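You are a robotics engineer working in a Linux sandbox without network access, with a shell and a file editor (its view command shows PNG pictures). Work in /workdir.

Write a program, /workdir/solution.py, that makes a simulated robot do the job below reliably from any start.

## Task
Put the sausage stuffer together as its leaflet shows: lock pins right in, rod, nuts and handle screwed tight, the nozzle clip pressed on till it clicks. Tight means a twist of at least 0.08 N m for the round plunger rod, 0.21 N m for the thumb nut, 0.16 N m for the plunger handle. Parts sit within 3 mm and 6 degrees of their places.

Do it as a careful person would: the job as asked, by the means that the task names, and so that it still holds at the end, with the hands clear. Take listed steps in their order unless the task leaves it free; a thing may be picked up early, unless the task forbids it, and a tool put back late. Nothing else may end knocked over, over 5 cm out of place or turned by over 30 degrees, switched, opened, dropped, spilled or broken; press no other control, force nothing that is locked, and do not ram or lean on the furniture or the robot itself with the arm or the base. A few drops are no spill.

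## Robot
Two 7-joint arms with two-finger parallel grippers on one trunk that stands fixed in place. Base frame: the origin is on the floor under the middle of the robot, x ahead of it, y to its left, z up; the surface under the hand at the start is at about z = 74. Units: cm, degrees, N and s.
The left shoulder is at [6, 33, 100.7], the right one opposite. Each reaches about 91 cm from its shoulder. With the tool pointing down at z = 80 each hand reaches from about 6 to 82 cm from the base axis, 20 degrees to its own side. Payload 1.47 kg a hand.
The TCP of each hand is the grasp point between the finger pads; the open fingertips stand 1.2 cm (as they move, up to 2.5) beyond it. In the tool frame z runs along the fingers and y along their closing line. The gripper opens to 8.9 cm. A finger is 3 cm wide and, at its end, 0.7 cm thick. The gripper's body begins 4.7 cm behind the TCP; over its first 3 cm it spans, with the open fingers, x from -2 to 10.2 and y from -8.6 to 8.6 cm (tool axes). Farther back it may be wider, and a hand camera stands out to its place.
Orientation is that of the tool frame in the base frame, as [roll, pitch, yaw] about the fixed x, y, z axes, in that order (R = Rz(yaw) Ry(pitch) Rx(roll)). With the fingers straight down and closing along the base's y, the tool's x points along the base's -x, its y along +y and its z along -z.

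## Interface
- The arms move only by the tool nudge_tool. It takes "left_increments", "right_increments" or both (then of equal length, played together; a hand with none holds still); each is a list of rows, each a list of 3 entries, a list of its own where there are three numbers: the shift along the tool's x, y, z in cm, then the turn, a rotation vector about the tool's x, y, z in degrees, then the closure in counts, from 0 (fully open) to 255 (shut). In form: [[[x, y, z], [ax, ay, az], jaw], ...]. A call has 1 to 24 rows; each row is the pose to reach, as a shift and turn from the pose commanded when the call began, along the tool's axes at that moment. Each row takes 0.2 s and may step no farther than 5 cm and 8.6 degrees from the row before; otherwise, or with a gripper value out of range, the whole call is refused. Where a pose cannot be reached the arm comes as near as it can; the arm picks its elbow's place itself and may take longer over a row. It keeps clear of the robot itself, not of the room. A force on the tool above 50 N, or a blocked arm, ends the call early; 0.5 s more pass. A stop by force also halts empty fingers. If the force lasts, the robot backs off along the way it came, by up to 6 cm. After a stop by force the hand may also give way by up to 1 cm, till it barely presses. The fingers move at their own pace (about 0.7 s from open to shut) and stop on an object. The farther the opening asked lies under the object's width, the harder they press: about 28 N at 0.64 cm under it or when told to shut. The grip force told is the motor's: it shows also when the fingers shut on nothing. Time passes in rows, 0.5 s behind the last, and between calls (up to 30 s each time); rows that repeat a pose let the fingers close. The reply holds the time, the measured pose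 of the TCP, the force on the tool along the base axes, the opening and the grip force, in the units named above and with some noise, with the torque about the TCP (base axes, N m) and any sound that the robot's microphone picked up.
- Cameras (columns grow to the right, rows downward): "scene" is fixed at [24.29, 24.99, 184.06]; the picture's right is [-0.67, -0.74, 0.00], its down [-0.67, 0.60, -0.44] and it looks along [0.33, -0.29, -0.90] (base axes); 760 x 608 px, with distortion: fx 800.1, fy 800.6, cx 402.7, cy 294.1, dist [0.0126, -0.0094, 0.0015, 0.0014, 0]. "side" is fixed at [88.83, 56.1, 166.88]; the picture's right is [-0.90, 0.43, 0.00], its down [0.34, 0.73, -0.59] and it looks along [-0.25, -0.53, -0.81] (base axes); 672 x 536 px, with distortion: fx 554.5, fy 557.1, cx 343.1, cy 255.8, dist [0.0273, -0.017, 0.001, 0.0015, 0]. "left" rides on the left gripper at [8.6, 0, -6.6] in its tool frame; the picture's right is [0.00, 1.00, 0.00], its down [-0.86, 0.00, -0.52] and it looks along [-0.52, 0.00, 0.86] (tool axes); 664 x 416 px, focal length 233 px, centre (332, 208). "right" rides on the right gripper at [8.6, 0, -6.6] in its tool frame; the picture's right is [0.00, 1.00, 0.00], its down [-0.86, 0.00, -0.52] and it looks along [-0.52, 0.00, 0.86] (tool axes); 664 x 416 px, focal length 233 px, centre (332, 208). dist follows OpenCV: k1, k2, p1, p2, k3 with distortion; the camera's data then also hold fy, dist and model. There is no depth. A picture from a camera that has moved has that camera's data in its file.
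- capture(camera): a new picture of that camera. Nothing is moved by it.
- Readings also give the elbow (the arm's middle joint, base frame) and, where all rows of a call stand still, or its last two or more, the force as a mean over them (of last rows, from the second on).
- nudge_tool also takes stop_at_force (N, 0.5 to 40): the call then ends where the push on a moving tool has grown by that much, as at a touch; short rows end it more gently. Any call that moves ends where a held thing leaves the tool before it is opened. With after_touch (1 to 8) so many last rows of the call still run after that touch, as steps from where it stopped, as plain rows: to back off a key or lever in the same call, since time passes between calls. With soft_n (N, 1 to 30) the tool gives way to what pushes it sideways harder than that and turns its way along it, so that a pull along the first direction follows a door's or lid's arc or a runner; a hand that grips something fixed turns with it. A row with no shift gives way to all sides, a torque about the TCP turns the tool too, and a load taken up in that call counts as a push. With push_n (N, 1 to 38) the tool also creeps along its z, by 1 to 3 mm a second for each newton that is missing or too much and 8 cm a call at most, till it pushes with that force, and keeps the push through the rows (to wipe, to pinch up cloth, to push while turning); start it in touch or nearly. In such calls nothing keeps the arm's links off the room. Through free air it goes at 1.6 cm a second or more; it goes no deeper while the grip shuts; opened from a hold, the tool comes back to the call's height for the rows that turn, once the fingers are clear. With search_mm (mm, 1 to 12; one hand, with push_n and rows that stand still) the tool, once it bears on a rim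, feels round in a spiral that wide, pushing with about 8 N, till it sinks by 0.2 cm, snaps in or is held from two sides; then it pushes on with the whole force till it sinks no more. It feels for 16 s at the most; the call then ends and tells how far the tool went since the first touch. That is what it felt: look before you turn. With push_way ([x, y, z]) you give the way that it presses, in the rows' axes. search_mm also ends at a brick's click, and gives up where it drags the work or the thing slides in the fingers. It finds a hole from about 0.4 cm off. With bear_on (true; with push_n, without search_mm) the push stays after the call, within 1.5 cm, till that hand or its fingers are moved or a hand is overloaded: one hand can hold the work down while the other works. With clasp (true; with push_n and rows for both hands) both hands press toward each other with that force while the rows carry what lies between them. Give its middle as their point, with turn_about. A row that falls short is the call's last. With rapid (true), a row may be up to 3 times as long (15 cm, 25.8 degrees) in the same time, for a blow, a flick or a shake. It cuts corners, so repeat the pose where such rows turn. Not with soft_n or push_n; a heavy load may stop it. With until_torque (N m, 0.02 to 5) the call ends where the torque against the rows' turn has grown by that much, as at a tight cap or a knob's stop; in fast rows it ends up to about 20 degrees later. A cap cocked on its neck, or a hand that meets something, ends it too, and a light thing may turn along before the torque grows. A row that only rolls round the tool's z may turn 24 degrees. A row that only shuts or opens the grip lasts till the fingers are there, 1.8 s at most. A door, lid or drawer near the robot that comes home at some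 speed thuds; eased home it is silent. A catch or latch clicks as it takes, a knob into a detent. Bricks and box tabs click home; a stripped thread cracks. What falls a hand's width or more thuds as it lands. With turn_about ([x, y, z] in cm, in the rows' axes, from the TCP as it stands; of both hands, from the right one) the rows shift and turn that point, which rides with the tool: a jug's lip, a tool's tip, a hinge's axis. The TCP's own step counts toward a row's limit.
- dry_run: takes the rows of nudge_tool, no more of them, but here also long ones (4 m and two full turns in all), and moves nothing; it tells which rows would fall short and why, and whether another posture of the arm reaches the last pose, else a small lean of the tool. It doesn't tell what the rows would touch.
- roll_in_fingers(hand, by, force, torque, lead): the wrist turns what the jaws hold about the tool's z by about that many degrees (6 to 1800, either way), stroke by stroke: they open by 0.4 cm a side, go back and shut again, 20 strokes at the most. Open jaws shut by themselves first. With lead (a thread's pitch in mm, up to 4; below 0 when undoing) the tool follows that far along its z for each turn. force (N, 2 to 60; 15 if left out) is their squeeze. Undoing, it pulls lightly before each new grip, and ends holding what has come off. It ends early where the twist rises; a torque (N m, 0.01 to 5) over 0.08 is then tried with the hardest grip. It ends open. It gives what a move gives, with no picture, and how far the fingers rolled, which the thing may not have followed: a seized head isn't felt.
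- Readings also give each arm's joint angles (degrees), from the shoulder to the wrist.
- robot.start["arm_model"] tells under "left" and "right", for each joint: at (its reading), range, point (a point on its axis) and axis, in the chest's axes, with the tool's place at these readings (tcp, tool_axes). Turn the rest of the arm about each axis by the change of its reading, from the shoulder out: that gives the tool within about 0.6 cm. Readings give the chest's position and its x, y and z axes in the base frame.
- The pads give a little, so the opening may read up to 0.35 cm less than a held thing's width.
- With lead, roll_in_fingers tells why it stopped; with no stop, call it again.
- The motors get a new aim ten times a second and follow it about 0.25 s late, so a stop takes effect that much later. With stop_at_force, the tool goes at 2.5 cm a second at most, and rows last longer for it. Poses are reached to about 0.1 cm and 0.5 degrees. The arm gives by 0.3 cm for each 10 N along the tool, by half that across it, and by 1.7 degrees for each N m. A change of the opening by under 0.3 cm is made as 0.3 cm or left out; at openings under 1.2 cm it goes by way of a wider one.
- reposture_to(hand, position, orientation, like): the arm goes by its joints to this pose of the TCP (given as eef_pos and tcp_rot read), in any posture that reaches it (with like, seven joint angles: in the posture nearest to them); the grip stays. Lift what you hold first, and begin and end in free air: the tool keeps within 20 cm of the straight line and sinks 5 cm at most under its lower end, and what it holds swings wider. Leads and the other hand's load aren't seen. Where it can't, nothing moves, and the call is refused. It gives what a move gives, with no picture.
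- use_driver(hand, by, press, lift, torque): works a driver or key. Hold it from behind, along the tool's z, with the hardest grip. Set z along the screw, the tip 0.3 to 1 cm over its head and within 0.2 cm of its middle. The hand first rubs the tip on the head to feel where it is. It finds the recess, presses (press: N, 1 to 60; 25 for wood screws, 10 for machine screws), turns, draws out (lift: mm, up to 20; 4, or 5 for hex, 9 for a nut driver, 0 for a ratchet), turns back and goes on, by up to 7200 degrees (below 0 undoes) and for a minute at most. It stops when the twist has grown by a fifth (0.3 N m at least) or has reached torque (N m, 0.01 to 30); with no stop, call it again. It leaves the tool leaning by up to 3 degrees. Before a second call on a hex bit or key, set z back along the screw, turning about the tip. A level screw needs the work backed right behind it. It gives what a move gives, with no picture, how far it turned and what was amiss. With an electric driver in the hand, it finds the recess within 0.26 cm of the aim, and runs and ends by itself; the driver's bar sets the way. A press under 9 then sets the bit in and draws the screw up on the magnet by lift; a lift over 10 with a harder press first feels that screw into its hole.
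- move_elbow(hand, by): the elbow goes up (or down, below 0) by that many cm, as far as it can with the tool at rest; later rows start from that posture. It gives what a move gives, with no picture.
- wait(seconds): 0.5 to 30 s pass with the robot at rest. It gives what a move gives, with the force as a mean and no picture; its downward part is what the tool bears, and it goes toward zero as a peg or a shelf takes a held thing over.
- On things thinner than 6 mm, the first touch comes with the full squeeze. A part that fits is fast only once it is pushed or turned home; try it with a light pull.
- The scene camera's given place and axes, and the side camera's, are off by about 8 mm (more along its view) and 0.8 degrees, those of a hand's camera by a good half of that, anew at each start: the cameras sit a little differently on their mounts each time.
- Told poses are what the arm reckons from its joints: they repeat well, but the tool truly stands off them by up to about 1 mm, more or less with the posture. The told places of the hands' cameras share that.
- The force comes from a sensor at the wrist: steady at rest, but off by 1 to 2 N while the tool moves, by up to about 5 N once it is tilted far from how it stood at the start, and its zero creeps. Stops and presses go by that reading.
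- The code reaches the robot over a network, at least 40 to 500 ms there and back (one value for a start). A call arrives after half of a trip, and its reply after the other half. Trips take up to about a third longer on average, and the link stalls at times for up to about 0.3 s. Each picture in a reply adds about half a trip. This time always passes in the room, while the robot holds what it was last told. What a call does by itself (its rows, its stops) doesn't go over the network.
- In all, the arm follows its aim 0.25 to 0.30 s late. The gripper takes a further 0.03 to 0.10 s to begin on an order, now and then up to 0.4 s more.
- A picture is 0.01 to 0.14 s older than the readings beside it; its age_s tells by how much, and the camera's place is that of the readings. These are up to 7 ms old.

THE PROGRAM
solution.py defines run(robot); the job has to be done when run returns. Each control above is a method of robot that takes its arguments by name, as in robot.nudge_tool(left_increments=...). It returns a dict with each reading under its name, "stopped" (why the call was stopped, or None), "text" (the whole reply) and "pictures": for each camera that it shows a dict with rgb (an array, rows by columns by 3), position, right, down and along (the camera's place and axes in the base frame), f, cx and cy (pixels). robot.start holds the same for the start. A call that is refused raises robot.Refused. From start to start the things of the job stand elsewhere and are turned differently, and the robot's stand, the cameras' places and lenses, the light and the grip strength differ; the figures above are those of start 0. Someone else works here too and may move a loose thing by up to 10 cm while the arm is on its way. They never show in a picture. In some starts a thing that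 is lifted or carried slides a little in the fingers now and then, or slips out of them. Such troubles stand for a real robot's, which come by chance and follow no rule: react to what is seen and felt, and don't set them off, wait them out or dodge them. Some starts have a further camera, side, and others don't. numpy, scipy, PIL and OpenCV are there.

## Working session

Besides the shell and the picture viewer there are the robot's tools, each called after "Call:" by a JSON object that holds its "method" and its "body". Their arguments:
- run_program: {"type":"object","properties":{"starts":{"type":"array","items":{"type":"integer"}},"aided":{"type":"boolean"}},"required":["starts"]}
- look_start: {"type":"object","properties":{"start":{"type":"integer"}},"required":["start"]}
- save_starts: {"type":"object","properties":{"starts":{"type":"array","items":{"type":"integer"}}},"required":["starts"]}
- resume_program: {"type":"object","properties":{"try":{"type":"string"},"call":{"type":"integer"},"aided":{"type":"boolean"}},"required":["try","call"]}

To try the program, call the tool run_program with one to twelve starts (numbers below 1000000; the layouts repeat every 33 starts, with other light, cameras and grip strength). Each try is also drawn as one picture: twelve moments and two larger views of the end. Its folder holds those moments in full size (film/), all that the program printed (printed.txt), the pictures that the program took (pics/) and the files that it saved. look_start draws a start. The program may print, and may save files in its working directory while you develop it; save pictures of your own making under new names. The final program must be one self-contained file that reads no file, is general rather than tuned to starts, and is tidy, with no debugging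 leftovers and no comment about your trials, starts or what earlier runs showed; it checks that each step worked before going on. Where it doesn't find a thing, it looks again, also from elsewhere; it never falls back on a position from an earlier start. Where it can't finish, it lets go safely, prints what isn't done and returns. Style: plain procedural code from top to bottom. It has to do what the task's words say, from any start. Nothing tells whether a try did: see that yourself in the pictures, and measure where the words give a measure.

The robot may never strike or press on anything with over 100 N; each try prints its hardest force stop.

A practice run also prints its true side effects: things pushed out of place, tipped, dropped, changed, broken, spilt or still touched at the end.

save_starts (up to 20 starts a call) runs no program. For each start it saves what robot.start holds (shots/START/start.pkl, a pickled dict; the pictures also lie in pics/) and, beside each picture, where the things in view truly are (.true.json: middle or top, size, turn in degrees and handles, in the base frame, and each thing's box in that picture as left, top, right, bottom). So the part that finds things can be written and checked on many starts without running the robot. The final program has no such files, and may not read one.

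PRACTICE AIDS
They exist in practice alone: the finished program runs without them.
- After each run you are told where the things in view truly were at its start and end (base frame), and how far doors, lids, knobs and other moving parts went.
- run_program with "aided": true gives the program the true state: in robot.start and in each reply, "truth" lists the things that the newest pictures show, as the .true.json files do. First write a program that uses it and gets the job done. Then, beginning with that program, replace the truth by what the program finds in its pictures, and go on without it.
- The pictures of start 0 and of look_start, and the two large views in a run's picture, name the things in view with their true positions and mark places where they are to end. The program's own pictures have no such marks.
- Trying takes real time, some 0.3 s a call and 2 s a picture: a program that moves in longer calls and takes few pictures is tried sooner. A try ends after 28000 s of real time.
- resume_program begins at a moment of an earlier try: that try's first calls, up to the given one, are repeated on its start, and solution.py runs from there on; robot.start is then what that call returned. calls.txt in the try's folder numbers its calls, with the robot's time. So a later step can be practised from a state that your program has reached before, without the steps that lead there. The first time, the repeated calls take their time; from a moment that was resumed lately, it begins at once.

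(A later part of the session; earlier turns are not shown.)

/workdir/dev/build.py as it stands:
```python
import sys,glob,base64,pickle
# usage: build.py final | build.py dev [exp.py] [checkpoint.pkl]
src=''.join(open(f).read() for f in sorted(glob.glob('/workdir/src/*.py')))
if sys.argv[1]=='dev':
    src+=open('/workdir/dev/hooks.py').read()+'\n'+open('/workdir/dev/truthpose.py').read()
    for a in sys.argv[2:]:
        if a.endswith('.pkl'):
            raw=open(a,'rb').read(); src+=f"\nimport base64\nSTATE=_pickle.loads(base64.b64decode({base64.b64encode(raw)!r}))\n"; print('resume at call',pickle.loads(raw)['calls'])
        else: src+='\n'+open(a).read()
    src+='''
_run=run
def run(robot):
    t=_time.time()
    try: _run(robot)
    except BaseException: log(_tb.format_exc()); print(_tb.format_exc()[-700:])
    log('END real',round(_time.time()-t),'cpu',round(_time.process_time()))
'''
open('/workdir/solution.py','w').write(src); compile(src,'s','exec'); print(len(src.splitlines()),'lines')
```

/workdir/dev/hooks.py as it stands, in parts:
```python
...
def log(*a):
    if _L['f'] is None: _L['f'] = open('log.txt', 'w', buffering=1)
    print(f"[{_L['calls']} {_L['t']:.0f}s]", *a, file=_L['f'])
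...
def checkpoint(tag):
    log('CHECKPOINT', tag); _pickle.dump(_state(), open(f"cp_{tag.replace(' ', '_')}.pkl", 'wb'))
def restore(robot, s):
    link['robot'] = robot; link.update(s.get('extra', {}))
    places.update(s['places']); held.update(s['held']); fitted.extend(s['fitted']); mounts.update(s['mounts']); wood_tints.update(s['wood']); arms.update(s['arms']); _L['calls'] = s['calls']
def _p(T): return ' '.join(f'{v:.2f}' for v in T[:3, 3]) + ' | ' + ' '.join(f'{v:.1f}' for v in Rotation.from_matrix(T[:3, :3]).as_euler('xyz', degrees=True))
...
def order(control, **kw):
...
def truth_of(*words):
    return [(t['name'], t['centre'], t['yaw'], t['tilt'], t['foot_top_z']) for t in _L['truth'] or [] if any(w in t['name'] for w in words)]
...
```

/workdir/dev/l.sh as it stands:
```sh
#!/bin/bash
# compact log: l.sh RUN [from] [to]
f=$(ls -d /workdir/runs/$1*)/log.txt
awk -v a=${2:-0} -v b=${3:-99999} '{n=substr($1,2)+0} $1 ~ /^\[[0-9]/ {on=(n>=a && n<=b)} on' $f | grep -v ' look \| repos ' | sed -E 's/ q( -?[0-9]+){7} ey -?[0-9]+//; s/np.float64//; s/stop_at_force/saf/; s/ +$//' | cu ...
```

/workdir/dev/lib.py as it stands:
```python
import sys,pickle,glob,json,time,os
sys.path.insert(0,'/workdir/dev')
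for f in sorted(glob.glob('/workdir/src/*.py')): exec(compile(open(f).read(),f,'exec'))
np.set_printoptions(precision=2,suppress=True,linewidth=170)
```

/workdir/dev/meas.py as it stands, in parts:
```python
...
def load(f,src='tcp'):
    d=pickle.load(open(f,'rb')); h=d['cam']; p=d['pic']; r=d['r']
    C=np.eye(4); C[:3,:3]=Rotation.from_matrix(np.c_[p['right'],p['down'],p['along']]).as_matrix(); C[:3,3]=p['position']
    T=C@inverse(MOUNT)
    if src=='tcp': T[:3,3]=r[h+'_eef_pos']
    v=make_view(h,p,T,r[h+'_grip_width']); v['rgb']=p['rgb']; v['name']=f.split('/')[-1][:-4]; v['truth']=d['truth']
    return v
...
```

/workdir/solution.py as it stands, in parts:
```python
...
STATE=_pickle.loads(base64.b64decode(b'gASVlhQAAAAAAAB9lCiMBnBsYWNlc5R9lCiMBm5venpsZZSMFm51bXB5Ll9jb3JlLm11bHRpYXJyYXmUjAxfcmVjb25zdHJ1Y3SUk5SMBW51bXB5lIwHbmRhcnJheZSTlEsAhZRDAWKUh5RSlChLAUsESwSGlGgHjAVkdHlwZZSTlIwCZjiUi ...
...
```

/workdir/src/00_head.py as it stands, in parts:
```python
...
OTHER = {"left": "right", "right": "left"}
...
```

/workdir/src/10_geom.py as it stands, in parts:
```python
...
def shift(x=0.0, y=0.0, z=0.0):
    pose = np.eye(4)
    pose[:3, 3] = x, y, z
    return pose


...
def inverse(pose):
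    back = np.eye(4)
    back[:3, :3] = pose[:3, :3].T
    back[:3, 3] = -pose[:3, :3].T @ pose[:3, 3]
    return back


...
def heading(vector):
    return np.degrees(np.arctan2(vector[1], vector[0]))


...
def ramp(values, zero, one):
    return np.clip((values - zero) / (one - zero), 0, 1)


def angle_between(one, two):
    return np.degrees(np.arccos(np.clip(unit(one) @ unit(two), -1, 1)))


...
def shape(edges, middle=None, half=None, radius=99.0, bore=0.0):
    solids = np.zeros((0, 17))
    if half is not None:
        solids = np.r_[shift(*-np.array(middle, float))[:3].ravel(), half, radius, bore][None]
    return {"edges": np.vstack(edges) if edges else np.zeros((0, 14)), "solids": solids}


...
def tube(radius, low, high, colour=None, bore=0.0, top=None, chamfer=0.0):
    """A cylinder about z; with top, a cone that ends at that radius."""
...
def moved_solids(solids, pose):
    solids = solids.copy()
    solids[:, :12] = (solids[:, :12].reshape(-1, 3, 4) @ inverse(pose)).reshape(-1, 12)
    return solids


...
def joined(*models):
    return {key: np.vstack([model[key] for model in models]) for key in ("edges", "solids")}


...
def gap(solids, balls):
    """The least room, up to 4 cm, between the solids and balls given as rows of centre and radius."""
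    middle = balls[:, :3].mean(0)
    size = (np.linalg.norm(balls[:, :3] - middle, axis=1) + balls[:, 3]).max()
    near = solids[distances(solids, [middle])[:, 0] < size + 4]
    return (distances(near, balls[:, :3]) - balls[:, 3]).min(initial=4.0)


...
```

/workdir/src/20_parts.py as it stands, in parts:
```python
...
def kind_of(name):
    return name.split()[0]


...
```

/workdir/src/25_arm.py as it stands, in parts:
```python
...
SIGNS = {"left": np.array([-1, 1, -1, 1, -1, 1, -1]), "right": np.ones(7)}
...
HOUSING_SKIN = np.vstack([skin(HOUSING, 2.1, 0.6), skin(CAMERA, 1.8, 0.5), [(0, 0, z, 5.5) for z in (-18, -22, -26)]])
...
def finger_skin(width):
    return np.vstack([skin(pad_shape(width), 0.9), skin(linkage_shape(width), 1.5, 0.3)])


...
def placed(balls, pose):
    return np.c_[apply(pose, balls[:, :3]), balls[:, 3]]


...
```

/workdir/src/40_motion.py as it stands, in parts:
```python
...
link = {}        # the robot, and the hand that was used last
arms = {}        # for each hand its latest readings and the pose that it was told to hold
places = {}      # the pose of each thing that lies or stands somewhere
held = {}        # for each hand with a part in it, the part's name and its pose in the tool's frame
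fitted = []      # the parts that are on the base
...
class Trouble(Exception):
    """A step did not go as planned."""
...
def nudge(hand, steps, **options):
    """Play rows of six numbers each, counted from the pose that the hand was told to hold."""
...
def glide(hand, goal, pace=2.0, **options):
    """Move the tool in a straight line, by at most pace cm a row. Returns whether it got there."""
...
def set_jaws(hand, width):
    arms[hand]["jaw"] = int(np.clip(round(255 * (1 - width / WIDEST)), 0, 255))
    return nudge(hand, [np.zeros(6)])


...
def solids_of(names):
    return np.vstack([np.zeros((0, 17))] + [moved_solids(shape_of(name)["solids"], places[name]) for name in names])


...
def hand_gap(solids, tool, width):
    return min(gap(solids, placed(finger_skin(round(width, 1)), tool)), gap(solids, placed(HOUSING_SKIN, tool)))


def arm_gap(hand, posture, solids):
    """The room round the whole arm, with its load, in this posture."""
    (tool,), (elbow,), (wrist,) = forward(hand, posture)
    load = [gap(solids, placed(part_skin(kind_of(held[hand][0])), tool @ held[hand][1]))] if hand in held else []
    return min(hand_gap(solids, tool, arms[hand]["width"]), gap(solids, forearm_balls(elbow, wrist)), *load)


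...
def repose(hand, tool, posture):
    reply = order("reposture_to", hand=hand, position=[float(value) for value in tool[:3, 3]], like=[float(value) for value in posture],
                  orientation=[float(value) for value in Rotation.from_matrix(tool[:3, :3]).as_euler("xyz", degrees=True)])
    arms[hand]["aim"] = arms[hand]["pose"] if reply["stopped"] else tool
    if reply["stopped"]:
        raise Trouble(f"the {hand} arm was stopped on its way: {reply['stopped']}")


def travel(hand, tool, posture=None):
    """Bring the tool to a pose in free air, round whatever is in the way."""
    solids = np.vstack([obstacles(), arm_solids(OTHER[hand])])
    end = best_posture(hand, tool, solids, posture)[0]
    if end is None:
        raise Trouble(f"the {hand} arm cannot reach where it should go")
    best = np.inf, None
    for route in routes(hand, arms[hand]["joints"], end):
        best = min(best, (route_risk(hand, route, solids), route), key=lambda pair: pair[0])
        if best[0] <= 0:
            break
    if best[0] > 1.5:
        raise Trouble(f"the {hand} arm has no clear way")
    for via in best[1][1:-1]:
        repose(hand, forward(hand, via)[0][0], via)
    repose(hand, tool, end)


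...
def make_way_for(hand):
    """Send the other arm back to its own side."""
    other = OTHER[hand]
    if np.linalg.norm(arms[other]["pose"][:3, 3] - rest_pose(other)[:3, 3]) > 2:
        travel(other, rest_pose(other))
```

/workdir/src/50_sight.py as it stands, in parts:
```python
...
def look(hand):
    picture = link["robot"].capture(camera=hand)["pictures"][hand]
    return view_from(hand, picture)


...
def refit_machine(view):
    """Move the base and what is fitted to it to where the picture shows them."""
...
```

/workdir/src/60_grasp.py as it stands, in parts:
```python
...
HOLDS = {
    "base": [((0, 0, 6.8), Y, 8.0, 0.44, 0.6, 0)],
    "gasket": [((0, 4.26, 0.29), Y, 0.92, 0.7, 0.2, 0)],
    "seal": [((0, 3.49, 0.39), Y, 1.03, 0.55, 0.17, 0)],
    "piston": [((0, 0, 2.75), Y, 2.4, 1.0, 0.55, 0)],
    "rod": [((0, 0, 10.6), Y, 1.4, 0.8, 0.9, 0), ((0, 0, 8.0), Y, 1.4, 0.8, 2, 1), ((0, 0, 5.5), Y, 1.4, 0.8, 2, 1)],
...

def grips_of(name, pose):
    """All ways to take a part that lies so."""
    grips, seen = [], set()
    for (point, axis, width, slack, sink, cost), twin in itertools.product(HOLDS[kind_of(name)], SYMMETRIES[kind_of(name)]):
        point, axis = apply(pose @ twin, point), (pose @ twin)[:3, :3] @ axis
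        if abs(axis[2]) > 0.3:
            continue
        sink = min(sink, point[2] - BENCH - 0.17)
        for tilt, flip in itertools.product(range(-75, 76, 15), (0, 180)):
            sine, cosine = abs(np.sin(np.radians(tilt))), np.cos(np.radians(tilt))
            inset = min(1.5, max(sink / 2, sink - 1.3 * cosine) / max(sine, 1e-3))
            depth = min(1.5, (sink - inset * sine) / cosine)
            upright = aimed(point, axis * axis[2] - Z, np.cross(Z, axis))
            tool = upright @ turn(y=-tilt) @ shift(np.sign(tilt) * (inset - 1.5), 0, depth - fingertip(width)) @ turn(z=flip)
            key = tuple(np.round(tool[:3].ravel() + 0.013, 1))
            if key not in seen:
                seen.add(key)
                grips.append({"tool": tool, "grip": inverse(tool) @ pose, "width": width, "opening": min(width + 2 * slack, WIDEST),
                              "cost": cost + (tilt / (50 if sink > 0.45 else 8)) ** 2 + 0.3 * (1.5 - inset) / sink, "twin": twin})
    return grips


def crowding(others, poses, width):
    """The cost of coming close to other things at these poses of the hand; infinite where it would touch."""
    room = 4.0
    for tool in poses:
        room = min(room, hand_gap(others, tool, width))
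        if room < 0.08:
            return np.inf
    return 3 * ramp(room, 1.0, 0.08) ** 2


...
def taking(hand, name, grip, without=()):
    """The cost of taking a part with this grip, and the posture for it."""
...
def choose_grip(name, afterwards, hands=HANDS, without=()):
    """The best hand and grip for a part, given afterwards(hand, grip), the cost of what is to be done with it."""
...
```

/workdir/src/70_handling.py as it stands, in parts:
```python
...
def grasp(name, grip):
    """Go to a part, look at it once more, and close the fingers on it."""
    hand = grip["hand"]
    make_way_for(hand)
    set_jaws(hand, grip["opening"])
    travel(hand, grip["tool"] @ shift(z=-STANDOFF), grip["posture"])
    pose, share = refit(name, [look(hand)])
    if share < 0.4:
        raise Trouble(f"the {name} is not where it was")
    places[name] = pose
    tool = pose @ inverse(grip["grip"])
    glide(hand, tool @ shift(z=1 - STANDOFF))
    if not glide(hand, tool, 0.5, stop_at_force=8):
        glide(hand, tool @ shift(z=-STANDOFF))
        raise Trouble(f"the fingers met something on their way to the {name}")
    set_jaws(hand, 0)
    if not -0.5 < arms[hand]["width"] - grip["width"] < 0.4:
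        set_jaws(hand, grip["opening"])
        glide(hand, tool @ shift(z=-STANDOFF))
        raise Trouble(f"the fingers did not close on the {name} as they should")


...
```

```bash
cd /workdir; W=460 dev/l.sh 011
```

```text
[145 384s] nudge l 1r j255  60.95 -0.75 97.21 | 179.6 -1.4 -151.6 F 0.0 0.1 -0.2 T 0.01 0.03 -0.02 w 1.36 27.6
[146 384s]    piston [61.2, -0.6, 83.7] -93.0 rod -162.0 [84.8, 97.5] rel 291.0
[147 388s] nudge l 12r j255 {'push_n': 3, 'until_torque': 0.16} 60.92 -0.78 97.20 | -179.8 -1.2 -175.5 F 0.8 -0.6 3.2 T 0.02 0.00 0.01 w 1.36 28.3
[148 388s]    piston [61.2, -0.8, 83.7] -113.0 rod 175.0 [84.8, 97.5] rel 288.0
[149 392s] nudge l 12r j255 {'push_n': 8, 'until_torque': 0.16} 61.01 -0.76 97.16 | -179.5 -0.8 160.9 F 0.6 0.3 7.9 T 0.11 0.04 0.09 w 1.41 28.4
[150 392s]    piston [61.3, -0.8, 83.7] -125.0 rod 154.0 [84.8, 97.5] rel 279.0
[151 396s] nudge l 12r j255 {'push_n': 14, 'until_torque': 0.16} 61.10 -0.71 96.93 | -179.2 -0.3 136.7 F 1.3 1.3 13.0 T 0.13 -0.06 0.09 w 1.41 27.9
[152 396s]    piston [61.3, -0.9, 83.7] -127.0 rod 150.0 [84.8, 97.5] rel 277.0
[153 398s] nudge l 12r j255 {'push_n': 20, 'until_torque': 0.16} 61.07 -0.74 96.64 | -179.5 0.4 125.1 F 3.9 0.9 18.5 T 0.06 -0.19 0.00 w 1.41 27.6   ['left hand out of reach, approached as far as the arm can: row 6 (row 6: joint 7 at its end (1 is at the shoulder); short by 0.0 cm and 0.0 degrees)']
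[154 398s]    piston [61.3, -0.9, 83.7] -127.0 rod 150.0 [84.8, 97.5] rel 277.0
[155 399s] nudge l 12r j255 {'push_n': 26, 'until_torque': 0.16} 60.94 -0.85 96.59 | -179.1 0.4 124.6 F 1.8 -0.9 17.6 T 0.04 -0.21 -0.02 w 1.41 27.8   ['left hand out of reach, approached as far as the arm can: row 1 (row 1: joint 7 at its end (1 is at the shoulder); short by 0.0 cm and 2.0 degrees)']
[156 399s]    piston [61.1, -1.0, 83.7] -127.0 rod 150.0 [84.8, 97.5] rel 277.0
[156 399s] CHECKPOINT t
[156 399s] END real 48 cpu 1
```

```bash
cd /workdir; python3 - <<'E'
p='src/60_grasp.py'; s=open(p).read()
s=s.replace('''def grips_of(name, pose):
    """All ways to take a part that lies so."""''','''def grips_of(name, pose, holds=None):
    """All ways to take a part that lies so."""''').replace("itertools.product(HOLDS[kind_of(name)], SYMM","itertools.product(holds or HOLDS[kind_of(name)], SYMM")
open(p,'w').write(s)
E
cat >> dev/common.py <<'E'
def clamp_plan(hand):
    sweep=moved_solids(joined(tube(1.5,9,20),tube(4,20,23),tube(8,23,28),tube(12,28,60))['solids'],places['base'])
    best=np.inf,None,None
    for g in grips_of('base',places['base'],[((0,0,7.9),Y,8.0,0.44,1.1,0)]):
        c=g['cost']+crowding(sweep,[g['tool']],8.88)
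        if c<best[0]:
            t,q=taking(hand,'base',g,('piston','seal'))
            if c+t<best[0]: best=c+t,g,q
    log('clamp',best[0],_p(best[1]['tool']))
    return dict(best[1],hand=hand,posture=best[2])
def st(hand,a='piston',b='rod'):
    look(hand); t=truth_of(a)[0]; u=truth_of(b)[-1]; log('   ',t[1:],u[1:],'rel',(u[2]-t[2])%360)
E
cat > dev/exp2.py <<'E'
def run(robot):
    restore(robot,STATE); hand='left'
    arms[hand]['aim']=arms[hand]['pose']; arms[hand]['jaw']=190
    g=clamp_plan('right')
    held.clear()
    set_jaws('right',8.88); travel('right',g['tool']@shift(z=-8),g['posture'])
    refit_machine(look('right')); 
    tool=places['base']@inverse(g['grip'])
    glide('right',tool,0.5,stop_at_force=8)
    set_jaws('right',0); st(hand)
    checkpoint('clamped')
    r=order('roll_in_fingers',hand=hand,by=360,lead=1.0,torque=0.11); log(r['text'][r['text'].index('chest axes')+60:]); st(hand)
    arms[hand]['aim']=arms[hand]['pose']
    set_jaws(hand,0)
    for k in range(3):
        nudge(hand,[np.r_[0,0,0,0,0,1.5*k] for k in range(1,9)]); st(hand)
    set_jaws(hand,2.5)
    checkpoint('t')
E
python3 dev/build.py dev dev/common.py dev/exp2.py runs/010_start8/cp_r1.pkl
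```

```text
resume at call 144
1335 lines
```

Call:
{"method": "resume_program", "body": {"try": "010_start8", "call": 144, "aided": true}}

```text
start 8: the program ran to its end; ended at 427 s after 16 calls; force stops 0; side effects: none; picture: runs/012_start8/film.png
truly, at the start (base frame, cm): stuffer base middle [64.7, -1.8, 77.7], turned -88.0 degrees; yellow gasket middle [46.8, -21.9, 75.5], turned -89.0 degrees; white piston middle [77.7, -36.5, 76.3], turned 137.0 degrees; blue seal middle [47.0, -33.4, 75.6], turned -89.0 degrees; steel barrel middle [72.5, -21.4, 79.0], turned -95.0 degrees; square post middle [73.2, 25.0, 84.3], turned -92.0 degrees; lock pin middle [51.5, 10.1, 74.8], turned -97.0 degrees; square post middle [72.9, 15.0, 84.3], turned -92.0 degrees; lock pin middle [50.0, 2.2, 74.8], turned -73.0 degrees; red crossbar middle [62.6, -26.7, 74.7], turned -93.0 degrees; white nozzle middle [54.0, 35.0, 76.8], turned -125.0 degrees; thumb nut middle [45.6, -4.8, 74.9], turned 36.0 degrees; thumb nut middle [49.8, -12.8, 74.9], turned -94.0 degrees; round plunger rod middle [73.0, 20.0, 81.1], turned -92.0 degrees; plunger handle middle [64.7, 18.5, 75.1], turned -76.0 degrees; nozzle clip middle [40.8, 20.2, 74.7], turned -23.0 degrees
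truly, at the end (base frame, cm): stuffer base middle [60.7, -0.9, 77.7], turned -89.0 degrees; yellow gasket middle [60.7, -0.9, 80.3], turned -166.0 degrees; white piston middle [61.3, -0.9, 83.7], turned -128.0 degrees; blue seal middle [61.3, -0.9, 82.8], turned 81.0 degrees; steel barrel middle [72.6, -21.3, 79.0], turned -99.0 degrees; square post middle [73.2, 25.0, 84.3], turned -92.0 degrees; lock pin middle [51.0, 18.1, 74.8], turned -96.0 degrees; square post middle [72.9, 15.0, 84.3], turned -92.0 degrees; lock pin middle [45.1, 9.1, 74.8], turned -72.0 degrees; red crossbar middle [62.6, -26.7, 74.7], turned -93.0 degrees; white nozzle middle [54.0, 35.0, 76.8], turned -125.0 degrees; thumb nut middle [45.6, -4.8, 74.9], turned 36.0 degrees; thumb nut middle [49.8, -12.8, 74.9], turned -94.0 degrees; round plunger rod middle [61.3, -0.9, 91.2], turned 163.0 degrees; plunger handle middle [64.7, 18.5, 75.1], turned -76.0 degrees; nozzle clip middle [40.8, 20.2, 74.7], turned -23.0 degrees
```

```bash
cd /workdir; W=460 dev/l.sh 012
```

```text
[144 0s] clamp 4.223943797037998 60.62 -0.82 82.78 | -180.0 60.0 -59.7
[145 385s] nudge r 1r j0  34.03 -31.39 104.02 | -179.8 0.1 0.0 F 0.1 -0.1 -0.3 T 0.01 0.01 0.00 w 8.88 0.0
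[147 388s] machine moved -0.06 -0.04 0.01 -0.00 0.00 0.15 share 0.54
[148 390s] nudge r 16r j0 {'saf': 8} 63.89 -4.77 87.73 | -177.7 54.2 -58.6 F -0.1 2.6 -0.4 T -0.13 0.02 0.13 w 8.88 0.4  STOP row 6 (right hand): force as was asked; the commanded pose now lies on the row's line, as far along as the too ["stopped in row 6 (right hand): the force on the tool changed by as much as was asked; the commanded pose now lies on the row's line, as far along as the tool got"]
[149 391s] nudge r 1r j255  63.82 -4.85 87.52 | -178.1 54.7 -59.0 F -0.3 2.4 -1.6 T -0.04 0.06 0.12 w 0.0 22.8
[150 391s]     ([61.2, -0.6, 83.7], -93.0, 0, [81.4, 86.0]) ([61.2, -0.6, 91.2], -162.0, 0, [84.8, 97.5]) rel 291.0
[150 391s] CHECKPOINT clamped
[151 418s] roll_ l  {'by': 360, 'lead': 1.0, 'torque': 0.11} 61.12 -0.92 97.21 | 179.2 -1.5 -151.5 F 0.4 0.1 -0.2 T 0.00 0.07 -0.01 w 2.21 0.1   ['fingers rolled: 360.0', 'strokes: 3']
[151 418s] 0]]
fingers rolled: 360.0
strokes: 3
[152 418s]     ([61.3, -0.8, 83.7], -92.0, 0, [81.4, 86.0]) ([61.3, -0.8, 91.2], -161.0, 0, [84.8, 97.5]) rel 291.0
[153 419s] nudge l 1r j255  61.12 -0.92 97.21 | 179.2 -1.5 -151.5 F 0.1 0.2 0.2 T -0.01 0.03 -0.02 w 1.36 27.8
[154 421s] nudge l 8r j255  61.14 -0.93 97.21 | 179.5 -1.6 -163.2 F -0.1 -0.1 0.1 T 0.02 0.05 0.00 w 1.36 27.2
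[155 421s]     ([61.3, -0.8, 83.7], -104.0, 0, [81.4, 86.0]) ([61.3, -0.8, 91.2], -173.0, 0, [84.8, 97.5]) rel 291.0
[156 423s] nudge l 8r j255  61.15 -0.90 97.21 | 179.7 -1.7 -175.5 F 0.3 -0.5 0.1 T 0.02 -0.02 -0.01 w 1.36 28.3
[157 423s]     ([61.4, -0.9, 83.7], -116.0, 0, [81.4, 86.0]) ([61.4, -0.9, 91.2], 175.0, 0, [84.8, 97.5]) rel 291.0
[158 426s] nudge l 8r j255  61.10 -0.88 97.21 | -179.9 -1.9 172.5 F 0.0 0.2 0.0 T 0.02 0.04 -0.01 w 1.36 28.3
[159 426s]     ([61.3, -0.9, 83.7], -128.0, 0, [81.4, 86.0]) ([61.3, -0.9, 91.2], 163.0, 0, [84.8, 97.5]) rel 291.0
[160 427s] nudge l 1r j183  61.10 -0.88 97.21 | 180.0 -1.9 172.5 F 0.3 0.0 0.1 T 0.02 0.04 -0.01 w 2.52 0.0
[160 427s] CHECKPOINT t
[160 427s] END real 79 cpu 2
```

```bash
cd /workdir; ls runs/012_start8/film; grep -n '^\[14[6-8]' runs/012_start8/log.txt | cut -c1-250; python3 -c "
import cv2,glob,numpy as np
f=sorted(glob.glob('runs/012_start8/film/*'))
a=[cv2.imread(x) for x in (f[3],f[-1])]
print([x.shape for x in a])
h=min(x.shape[0] for x in a)
cv2.imwrite('tmp/a.png',np.hstack([x[:h] for x in a]))"
```

```text
00_269s.png
01_269s.png
02_326s.png
03_326s.png
04_326s.png
05_383s.png
06_383s.png
07_418s.png
08_418s.png
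09_418s.png
10_427s.png
11_427s.png
3:[146 388s] repos r   64.53 -6.72 88.22 | -179.2 56.3 -60.1 F -5.5 2.0 18.4 T -2.21 -0.89 -0.38 w 8.88 0.1 q 2 58 8 56 44 92 60 ey -31 dq 4  
4:[147 388s] look right
5:[147 388s] machine moved -0.06 -0.04 0.01 -0.00 0.00 0.15 share 0.54
6:[148 390s] nudge r 16r j0 {'stop_at_force': 8} 63.89 -4.77 87.73 | -177.7 54.2 -58.6 F -0.1 2.6 -0.4 T -0.13 0.02 0.13 w 8.88 0.4 q 5 56 8 60 44 87 59 ey -30  STOP row 6 (right hand): force as was asked; the commanded pose now lies on the row's lin
[(400, 640, 3), (400, 640, 3)]
```

View /workdir/runs/012_start8/film.png

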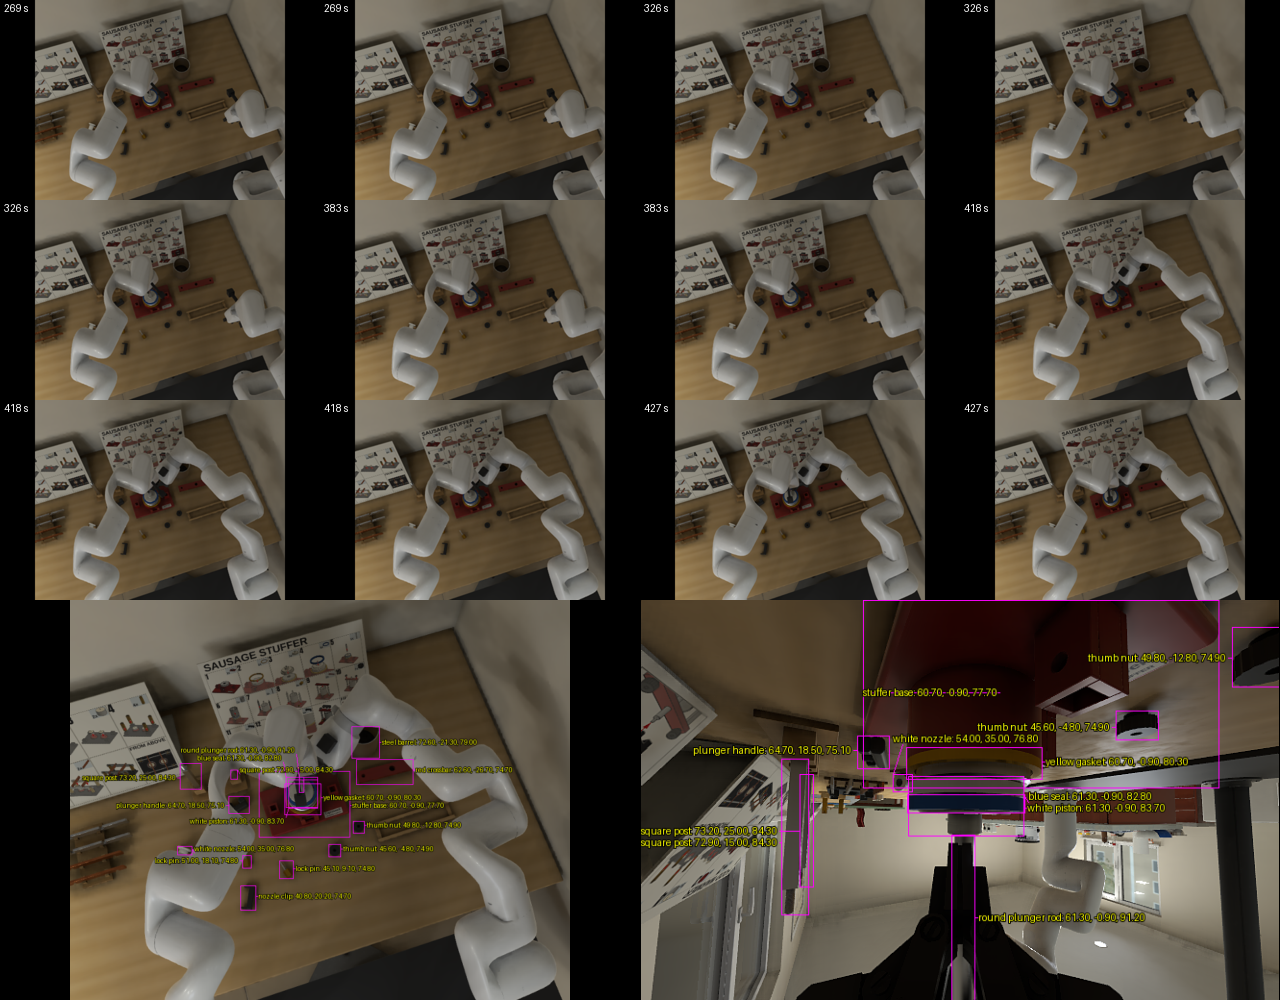

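```bash
cd /workdir; cat >> dev/lib.py <<'E'
def load_cp(f):
    s=pickle.load(open(glob.glob(f)[0],'rb'))
    for D,k in ((places,'places'),(held,'held'),(mounts,'mounts'),(wood_tints,'wood'),(arms,'arms')): D.clear(); D.update(s[k])
    fitted[:]=s['fitted']; link.update(s.get('extra',{}))
def who(tool,width,without=()):
    r=sorted((round(float(hand_gap(solids_of([n]),tool,width)),2),n) for n in places if n not in without)
    return r[:2]
E
cat > tmp/t8.py <<'E'
exec(open('/workdir/dev/lib.py').read())
load_cp('runs/010_start8/cp_r1.pkl')
sweep=moved_solids(joined(tube(1.5,9,20),tube(4,20,23),tube(8,23,28),tube(12,28,60))['solids'],places['base'])
for g in grips_of('base',places['base'],[((0,0,7.9),Y,8.0,0.44,1.1,0)]):
    T=g['tool']; hd=heading(T[:3,2]); tl=angle_between(T[:3,2],-Z)
    if tl>40 and 10<hd<100 and round(hd)%30<8:
        t,q=taking('right','base',g,('piston','seal'))
        print(round(hd),round(tl),'cam up' if T[2,0]>0 else 'cam dn',round(g['cost'],1),'sweep',round(hand_gap(sweep,T,8.88),1),who(T,8,('piston','seal')),round(t,1),q)
E
python3 tmp/t8.py
```

```text
30 45 cam dn 1.0 sweep -0.6 [(0.0, 'base'), (0.18, 'gasket')] 2.7 [ 18.85  32.61  19.06 122.95  29.57 -22.63 148.  ]
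30 45 cam up 1.0 sweep -1.7 [(0.0, 'base'), (0.18, 'gasket')] 2.5 [ 29.87  31.04   2.14 125.02   6.15 -21.16  -6.  ]
30 60 cam dn 1.7 sweep 1.0 [(0.01, 'base'), (0.18, 'gasket')] 3.0 [  5.05  44.85  32.57 125.91  14.09 -48.48 150.  ]
30 60 cam up 1.7 sweep -1.9 [(0.01, 'base'), (0.18, 'gasket')] 2.4 [ 28.04  39.51   3.51 126.88   2.48 -46.41  -4.  ]
30 75 cam dn 2.4 sweep 2.1 [(0.01, 'base'), (0.18, 'gasket')] inf None
30 75 cam up 2.4 sweep -0.7 [(0.01, 'base'), (0.18, 'gasket')] 3.9 [-13.37  72.56  54.22 122.47  -1.14 -68.68 -54.  ]
60 45 cam dn 1.0 sweep -0.6 [(0.0, 'base'), (0.22, 'gasket')] 3.0 [  17.29   42.54   -5.67   96.64  -97.47  -34.41 -116.  ]
60 45 cam up 1.0 sweep -1.8 [(0.0, 'base'), (0.22, 'gasket')] 3.0 [ 17.29  42.54  -5.67  96.64 -97.47 -34.41  64.  ]
60 60 cam dn 1.7 sweep 1.1 [(0.01, 'base'), (0.21, 'gasket')] 2.7 [  20.86   47.21  -11.39  108.1   -62.56  -51.92 -150.  ]
60 60 cam up 1.7 sweep -1.9 [(0.01, 'base'), (0.21, 'gasket')] 2.5 [ 10.09  46.23   1.54 109.55 -64.28 -45.47  24.  ]
60 75 cam dn 2.4 sweep 2.2 [(-1.0, 'base'), (0.21, 'gasket')] inf None
60 75 cam up 2.4 sweep -0.7 [(0.01, 'base'), (0.21, 'gasket')] 4.1 [  32.6    34.29  -14.24  119.02  132.16   60.22 -154.  ]
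90 45 cam dn 1.0 sweep -0.6 [(0.0, 'base'), (0.22, 'gasket')] 2.5 [ 14.91  35.32   5.86 100.32  60.5   45.69  64.  ]
90 45 cam up 1.0 sweep -1.8 [(0.0, 'base'), (0.22, 'gasket')] 2.5 [  14.91   35.32    5.86  100.32   60.5    45.69 -116.  ]
90 60 cam dn 1.7 sweep 1.1 [(0.01, 'base'), (0.22, 'gasket')] 2.7 [ 13.37  38.84   2.33 100.16  78.17  57.27  48.  ]
90 60 cam up 1.7 sweep -1.9 [(0.01, 'base'), (0.22, 'gasket')] 2.7 [  13.37   38.84    2.33  100.16   78.17   57.27 -132.  ]
90 75 cam dn 2.4 sweep 2.2 [(-1.58, 'base'), (0.22, 'gasket')] inf None
90 75 cam up 2.4 sweep -0.6 [(-0.13, 'base'), (0.22, 'gasket')] inf None
```

```bash
cd /workdir; python3 - <<'E'
p='src/60_grasp.py'; s=open(p).read()
s=s.replace('''    room = 4.0
    for tool in poses:
        room = min(room, hand_gap(others, tool, width))
        if room < 0.08:
            return np.inf
    return 3 * ramp(room, 1.0, 0.08) ** 2
''','''    fingers = housing = 4.0
    for tool in poses:
        fingers = min(fingers, gap(others, placed(finger_skin(round(width, 1)), tool)))
        housing = min(housing, gap(others, placed(HOUSING_SKIN, tool)))
        if min(fingers, housing) < 0.08:
            return np.inf
    return 3 * ramp(fingers, 1.0, 0.08) ** 2 + 3 * ramp(housing, 2.0, 0.08) ** 2
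''')
open(p,'w').write(s)
p='src/40_motion.py'; s=open(p).read()
s=s.replace('''    if end is None:
        raise Trouble(f"the {hand} arm cannot reach where it should go")''','''    if end is None or arm_gap(hand, end, solids) < 0:
        raise Trouble(f"the {hand} arm cannot reach where it should go")''')
s=s.replace('''    arms[hand]["aim"] = arms[hand]["pose"] if reply["stopped"] else tool
    if reply["stopped"]:
        raise Trouble(f"the {hand} arm was stopped on its way: {reply['stopped']}")''','''    blocked = reply["stopped"] or np.linalg.norm(arms[hand]["force"]) > 14
    arms[hand]["aim"] = arms[hand]["pose"] if blocked else tool
    if blocked:
        raise Trouble(f"the {hand} arm met something on its way")''')
open(p,'w').write(s)
E
sed -i 's/shift(z=-8),g/shift(z=-5),g/' dev/exp2.py
python3 dev/build.py dev dev/common.py dev/exp2.py runs/010_start8/cp_r1.pkl
```

```text
resume at call 144
1337 lines
```

Call:
{"method": "resume_program", "body": {"try": "010_start8", "call": 144, "aided": true}}

```text
start 8: the program ran to its end; ended at 424 s after 16 calls; force stops 0; side effects: stuffer base is still touched; stuffer seal is still touched; picture: runs/013_start8/film.png
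truly, at the start (base frame, cm): stuffer base middle [64.7, -1.8, 77.7], turned -88.0 degrees; yellow gasket middle [46.8, -21.9, 75.5], turned -89.0 degrees; white piston middle [77.7, -36.5, 76.3], turned 137.0 degrees; blue seal middle [47.0, -33.4, 75.6], turned -89.0 degrees; steel barrel middle [72.5, -21.4, 79.0], turned -95.0 degrees; square post middle [73.2, 25.0, 84.3], turned -92.0 degrees; lock pin middle [51.5, 10.1, 74.8], turned -97.0 degrees; square post middle [72.9, 15.0, 84.3], turned -92.0 degrees; lock pin middle [50.0, 2.2, 74.8], turned -73.0 degrees; red crossbar middle [62.6, -26.7, 74.7], turned -93.0 degrees; white nozzle middle [54.0, 35.0, 76.8], turned -125.0 degrees; thumb nut middle [45.6, -4.8, 74.9], turned 36.0 degrees; thumb nut middle [49.8, -12.8, 74.9], turned -94.0 degrees; round plunger rod middle [73.0, 20.0, 81.1], turned -92.0 degrees; plunger handle middle [64.7, 18.5, 75.1], turned -76.0 degrees; nozzle clip middle [40.8, 20.2, 74.7], turned -23.0 degrees
truly, at the end (base frame, cm): stuffer base middle [60.7, -0.9, 77.7], turned -89.0 degrees; yellow gasket middle [60.7, -0.9, 80.3], turned -166.0 degrees; white piston middle [60.5, -0.2, 83.7], turned 155.0 degrees; blue seal middle [60.5, -0.3, 82.9], turned 108.0 degrees; steel barrel middle [72.5, -21.4, 79.0], turned -95.0 degrees; square post middle [73.2, 25.0, 84.3], turned -92.0 degrees; lock pin middle [51.0, 18.1, 74.8], turned -96.0 degrees; square post middle [72.9, 15.0, 84.3], turned -92.0 degrees; lock pin middle [45.1, 9.1, 74.8], turned -72.0 degrees; red crossbar middle [62.6, -26.7, 74.7], turned -93.0 degrees; white nozzle middle [54.0, 35.0, 76.8], turned -125.0 degrees; thumb nut middle [45.6, -4.8, 74.9], turned 36.0 degrees; thumb nut middle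 [49.8, -12.8, 74.9], turned -94.0 degrees; round plunger rod middle [60.5, -0.2, 91.2], turned 72.0 degrees; plunger handle middle [64.7, 18.5, 75.1], turned -76.0 degrees; nozzle clip middle [40.8, 20.2, 74.7], turned -23.0 degrees
```

```bash
cd /workdir; W=300 dev/l.sh 013
```

```text
[144 0s] clamp 4.964994508484719 60.63 -0.81 82.78 | -179.6 60.0 -74.4
[145 385s] nudge r 1r j0  34.03 -31.39 104.02 | -179.8 0.1 0.0 F 0.1 -0.1 -0.3 T 0.01 0.01 0.00 w 8.88 0.0
[147 387s] machine moved -0.03 -0.03 0.07 0.00 0.00 0.33 share 0.40
[148 390s] nudge r 10r j0 {'saf': 8} 60.57 -0.86 82.86 | -179.5 59.9 -73.8 F 0.2 2.6 -1.1 T -0.04 -0.02 0.01 w 8.88 0.6
[149 392s] nudge r 1r j255  60.69 -0.84 82.85 | -178.7 60.0 -73.6 F 3.7 2.9 -1.1 T -0.21 0.47 0.47 w 7.96 27.9
[150 392s]     ([60.6, -0.7, 83.7], -89.0, 0, [81.4, 86.0]) ([60.6, -0.7, 91.2], -158.0, 0, [84.8, 97.5]) rel 291.0
[150 392s] CHECKPOINT clamped
[151 415s] roll_ l  {'by': 360, 'lead': 1.0, 'torque': 0.11} 61.05 -0.67 97.32 | 179.2 0.8 -37.8 F 0.3 -0.2 -0.3 T 0.03 0.04 -0.02 w 2.21 0.1  STOP the twist at the wrist rose to the torque asked for ['fingers rolled: 117.0', 'strokes: 3']
[151 415s] 01, 0.0001, 1.0]]
fingers rolled: 117.0
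strokes: 3
stopped: the twist at the wrist rose to the torque asked for
[152 415s]     ([60.6, -0.5, 83.7], 179.0, 0, [81.4, 86.0]) ([60.6, -0.5, 91.2], 96.0, 0, [84.8, 97.5]) rel 277.0
[153 416s] nudge l 1r j255  61.04 -0.69 97.32 | 179.1 0.8 -37.9 F 0.1 -0.7 -0.1 T -0.03 0.02 -0.02 w 1.41 28.0
[154 419s] nudge l 8r j255  61.02 -0.63 97.34 | 179.0 1.1 -49.6 F -1.0 0.2 0.0 T 0.00 0.02 0.03 w 1.41 27.8
[155 419s]     ([60.6, -0.3, 83.7], 169.0, 1, [81.4, 86.1]) ([60.7, -0.3, 91.2], 85.0, 1, [84.8, 97.6]) rel 276.0
[156 421s] nudge l 8r j255  61.03 -0.62 97.37 | 178.7 0.5 -61.4 F -0.5 -0.5 0.1 T 0.01 0.02 0.04 w 1.41 27.8
[157 421s]     ([60.6, -0.2, 83.8], 159.0, 1, [81.4, 86.2]) ([60.7, -0.2, 91.2], 76.0, 1, [84.9, 97.6]) rel 277.0
[158 423s] nudge l 8r j255  60.96 -0.64 97.37 | 178.7 0.3 -73.5 F -1.4 -0.3 2.8 T 0.06 0.07 0.08 w 1.36 27.3
[159 423s]     ([60.6, -0.2, 83.8], 154.0, 1, [81.4, 86.2]) ([60.7, -0.1, 91.2], 71.0, 1, [84.9, 97.6]) rel 277.0
[160 424s] nudge l 1r j183  61.01 -0.60 97.26 | 178.7 0.3 -73.5 F 0.2 -0.1 0.0 T 0.03 0.03 -0.01 w 2.52 0.1
[160 424s] CHECKPOINT t
[160 424s] END real 130 cpu 2
```

```bash
cd /workdir; cat > src/80_steps.py <<'E'


# ---------------------------------------------------------------- screwing

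TIGHT = {"rod": 0.08, "nut": 0.21, "handle": 0.16}
PITCH = 0.1
ROLL_LIMIT = 160


def rolled(hand):
    """How far the last joint stands from the middle of its range; clockwise seen from above counts up."""
    return SIGNS[hand][6] * arms[hand]["joints"][6]


def roll(hand, angle, sink=0.0, pace=24, **options):
    count = int(np.ceil(abs(angle) / pace))
    steps = [np.array([0, 0, sink, 0, 0, angle]) * row / count for row in range(1, count + 1)]
    return nudge(hand, steps, **options)


def screw_stroke(hand, name, twist):
    """Take a new grip and turn on. Returns the twist that was reached."""
    kind = kind_of(name)
    width, clear = arms[hand]["width"], 2.6 if kind == "handle" else 0
    back = 180 * ((rolled(hand) + ROLL_LIMIT) // 180) if kind == "handle" else rolled(hand) + ROLL_LIMIT - 16
    if back > 20:
        set_jaws(hand, width + 1.2)
        if clear:
            glide(hand, arms[hand]["aim"] @ shift(z=-clear), 1.0)
        roll(hand, -back)
        if clear:
            glide(hand, arms[hand]["aim"] @ shift(z=clear), 0.7, stop_at_force=8)
        set_jaws(hand, 0)
    angle = min(ROLL_LIMIT - rolled(hand), 180 if kind == "handle" else 288)
    loose = arms[hand]["torque"][2]
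    reply = roll(hand, angle, PITCH * angle / 360, until_torque=twist)
    return twist if reply["stopped"] else arms[hand]["torque"][2] - loose


def piston_grip(hand):
    """A grip on the piston's hub that leaves room for the other hand to turn the rod."""
    sweep = joined(tube(4, 20, 23), tube(7.5, 23, 28), tube(11.5, 28, 60))["solids"]
    sweep = moved_solids(sweep, places["base"])
    return choose_grip("piston", lambda hand, grip: crowding(sweep, [grip["tool"]], grip["opening"]), [hand], ("rod", "seal"))
E
python3 - <<'E'
p='/workdir/src/70_handling.py'; s=open(p).read()
s=s.replace('''    make_way_for(hand)
    set_jaws(hand, grip["opening"])''','''    if OTHER[hand] not in held:
        make_way_for(hand)
    set_jaws(hand, grip["opening"])''')
open(p,'w').write(s)
E
cat > dev/exp2.py <<'E'
def run(robot):
    restore(robot,STATE); hand='left'
    places['seal']=places['piston']@shift(z=1)
    g=piston_grip('right')
    grasp('piston',g); st(hand)
    checkpoint('clamped')
    for k in range(14):
        t=screw_stroke(hand,'rod',0.12); log('twist',round(t,3)); st(hand)
        if t>0.085: break
    for k in range(2):
        set_jaws(hand,2.6); roll(hand,-30); set_jaws(hand,0); roll(hand,20,pace=1.5,until_torque=0.14); st(hand)
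    checkpoint('t')
E
python3 dev/build.py dev dev/common.py dev/exp2.py runs/009_start8/cp_rod_on.pkl
```

```text
resume at call 136
1376 lines
```

Call:
{"method": "resume_program", "body": {"try": "009_start8", "call": 136, "aided": true}}

```text
start 8: the program ran to its end; ended at 276 s after 58 calls; force stops 0; side effects: stuffer piston is still touched; stuffer rod is still touched; picture: runs/014_start8/film.png
truly, at the start (base frame, cm): stuffer base middle [64.7, -1.8, 77.7], turned -88.0 degrees; yellow gasket middle [46.8, -21.9, 75.5], turned -89.0 degrees; white piston middle [77.7, -36.5, 76.3], turned 137.0 degrees; blue seal middle [47.0, -33.4, 75.6], turned -89.0 degrees; steel barrel middle [72.5, -21.4, 79.0], turned -95.0 degrees; square post middle [73.2, 25.0, 84.3], turned -92.0 degrees; lock pin middle [51.5, 10.1, 74.8], turned -97.0 degrees; square post middle [72.9, 15.0, 84.3], turned -92.0 degrees; lock pin middle [50.0, 2.2, 74.8], turned -73.0 degrees; red crossbar middle [62.6, -26.7, 74.7], turned -93.0 degrees; white nozzle middle [54.0, 35.0, 76.8], turned -125.0 degrees; thumb nut middle [45.6, -4.8, 74.9], turned 36.0 degrees; thumb nut middle [49.8, -12.8, 74.9], turned -94.0 degrees; round plunger rod middle [73.0, 20.0, 81.1], turned -92.0 degrees; plunger handle middle [64.7, 18.5, 75.1], turned -76.0 degrees; nozzle clip middle [40.8, 20.2, 74.7], turned -23.0 degrees
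truly, at the end (base frame, cm): stuffer base middle [60.7, -0.9, 77.7], turned -89.0 degrees; yellow gasket middle [60.7, -0.9, 80.3], turned -166.0 degrees; white piston middle [60.9, -0.7, 83.7], turned -74.0 degrees; blue seal middle [60.9, -0.8, 82.8], turned 135.0 degrees; steel barrel middle [72.5, -21.4, 79.0], turned -95.0 degrees; square post middle [73.2, 25.0, 84.3], turned -92.0 degrees; lock pin middle [51.0, 18.1, 74.8], turned -96.0 degrees; square post middle [72.9, 15.0, 84.3], turned -92.0 degrees; lock pin middle [45.1, 9.1, 74.8], turned -72.0 degrees; red crossbar middle [62.6, -26.7, 74.7], turned -93.0 degrees; white nozzle middle [54.0, 35.0, 76.8], turned -125.0 degrees; thumb nut middle [45.6, -4.8, 74.9], turned 36.0 degrees; thumb nut middle [49.8, -12.8, 74.9], turned -94.0 degrees; round plunger rod middle [60.9, -0.7, 91.2], turned -158.0 degrees; plunger handle middle [64.7, 18.5, 75.1], turned -76.0 degrees; nozzle clip middle [40.8, 20.2, 74.7], turned -23.0 degrees
```

```bash
cd /workdir; W=200 dev/l.sh 014 | grep -v 'l 1r j[12]\|r j18[0-9]'
```

```text
[136 0s] grip piston ('right', '60.05 -1.39 85.69 | 178.5 75.0 -151.2', (3.7)) cpu 0.3
[137 184s] nudge r 1r j129  34.03 -31.39 104.02 | -179.8 0.1 0.0 F -0.2 -0.5 0.1 T 0.07 -0.02 0.00 w 4.37 0.0
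[140 189s] refit piston 61.07 -0.72 81.40 | 0.3 0.3 0.2 moved 0.12 0.11 -0.00 share 0.60
[141 190s] nudge r 1r j129  56.88 -3.24 86.74 | 178.4 75.0 -151.1 F -0.9 0.4 2.3 T -0.17 0.26 -0.11 w 4.37 0.1
[142 193s] nudge r 8r j129 {'saf': 8} 60.21 -1.30 85.69 | 178.6 75.0 -151.0 F -0.9 0.2 2.1 T -0.16 0.24 -0.08 w 4.37 0.1
[143 194s] nudge r 1r j255  60.18 -1.25 85.72 | 178.5 75.0 -151.1 F -1.0 0.3 2.1 T -0.14 0.23 -0.05 w 2.35 28.0
[144 194s]     ([61.0, -0.8, 83.8], -75.0, 1, [81.4, 86.1]) ([60.9, -0.6, 91.8], -164.0, 1, [85.5, 98.2]) rel 271.0
[144 194s] CHECKPOINT clamped
[148 200s] nudge l 12r j255 {'until_torque': 0.12} 60.80 -0.56 97.46 | -179.2 0.3 -176.4 F 0.1 0.0 0.3 T 0.09 0.14 0.01 w 1.41 27.7
[148 200s] twist 0.03
[149 200s]     ([61.0, -0.7, 83.7], -75.0, 1, [81.4, 86.1]) ([60.9, -0.7, 91.7], -93.0, 1, [85.4, 98.1]) rel 342.0
[153 209s] nudge l 12r j255 {'until_torque': 0.12} 60.80 -0.59 97.46 | -179.2 0.5 174.0 F 1.2 -0.6 0.7 T 0.05 0.02 -0.01 w 1.41 28.0
[153 209s] twist -0.02
[154 209s]     ([61.0, -0.7, 83.8], -75.0, 1, [81.4, 86.1]) ([60.9, -0.6, 91.7], -20.0, 1, [85.3, 98.0]) rel 55.0
[158 217s] nudge l 12r j255 {'until_torque': 0.12} 60.76 -0.59 97.35 | -179.3 0.7 173.3 F 1.5 -1.3 0.2 T 0.08 0.10 0.00 w 1.36 27.8
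[158 217s] twist 0.01
[159 217s]     ([61.0, -0.7, 83.8], -75.0, 1, [81.4, 86.1]) ([60.9, -0.6, 91.6], 52.0, 1, [85.2, 97.9]) rel 127.0
[163 226s] nudge l 12r j255 {'until_torque': 0.12} 60.87 -0.55 97.25 | -179.1 0.4 172.5 F 0.7 -1.2 0.3 T 0.02 0.04 0.00 w 1.41 27.6
[163 226s] twist 0.0
[164 226s]     ([61.0, -0.7, 83.7], -75.0, 1, [81.4, 86.1]) ([61.0, -0.6, 91.5], 124.0, 1, [85.1, 97.8]) rel 199.0
[168 234s] nudge l 12r j255 {'until_torque': 0.12} 60.84 -0.58 97.17 | -179.3 0.5 173.3 F 0.4 -0.7 0.4 T 0.06 0.03 -0.02 w 1.41 28.2
[168 234s] twist -0.01
[169 234s]     ([61.0, -0.7, 83.7], -75.0, 1, [81.4, 86.1]) ([60.9, -0.6, 91.4], -164.0, 1, [85.0, 97.8]) rel 271.0
[173 242s] nudge l 12r j255 {'until_torque': 0.12} 60.85 -0.61 97.13 | -179.2 0.6 172.5 F 0.7 -1.0 0.7 T -0.07 0.04 0.00 w 1.41 28.0
[173 242s] twist 0.01
[174 242s]     ([61.0, -0.7, 83.7], -75.0, 1, [81.4, 86.1]) ([61.0, -0.7, 91.3], -91.0, 1, [85.0, 97.7]) rel 344.0
[178 251s] nudge l 12r j255 {'until_torque': 0.12} 60.78 -0.63 97.09 | -179.3 0.5 173.1 F 0.5 -1.1 2.9 T 0.05 -0.01 0.00 w 1.36 28.0
[178 251s] twist 0.02
[179 251s]     ([61.0, -0.7, 83.7], -74.0, 0, [81.4, 86.1]) ([60.9, -0.7, 91.2], -19.0, 0, [84.9, 97.6]) rel 55.0
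[183 258s] nudge l 12r j255 {'until_torque': 0.12} 60.80 -0.70 97.00 | 179.9 -1.0 -41.5 F 0.2 -0.1 0.2 T 0.02 0.02 -0.08 w 1.41 27.7  STOP row 8 (left hand): the torque grew by the amount asked; the c
[183 258s] twist 0.12
[184 258s]     ([61.0, -0.8, 83.7], -74.0, 0, [81.4, 86.0]) ([60.9, -0.8, 91.2], -146.0, 0, [84.8, 97.5]) rel 288.0
[188 267s] nudge l 14r j255 {'until_torque': 0.14} 60.83 -0.67 97.06 | 179.7 -0.7 -31.2 F 0.4 -0.3 0.4 T 0.04 0.07 0.12 w 1.36 27.6
[189 267s]     ([60.9, -0.8, 83.7], -75.0, 0, [81.4, 86.0]) ([60.9, -0.7, 91.2], -155.0, 0, [84.8, 97.5]) rel 280.0
[193 275s] nudge l 14r j255 {'until_torque': 0.14} 60.76 -0.68 97.01 | 179.7 -0.4 -12.9 F 0.8 0.2 0.4 T 0.01 0.11 -0.12 w 1.36 28.2  STOP row 10 (left hand): the torque grew by the amount asked; the c
[194 275s]     ([60.9, -0.7, 83.7], -74.0, 0, [81.4, 86.0]) ([60.9, -0.7, 91.2], -158.0, 0, [84.8, 97.5]) rel 276.0
[194 275s] CHECKPOINT t
[194 275s] END real 263 cpu 2
```

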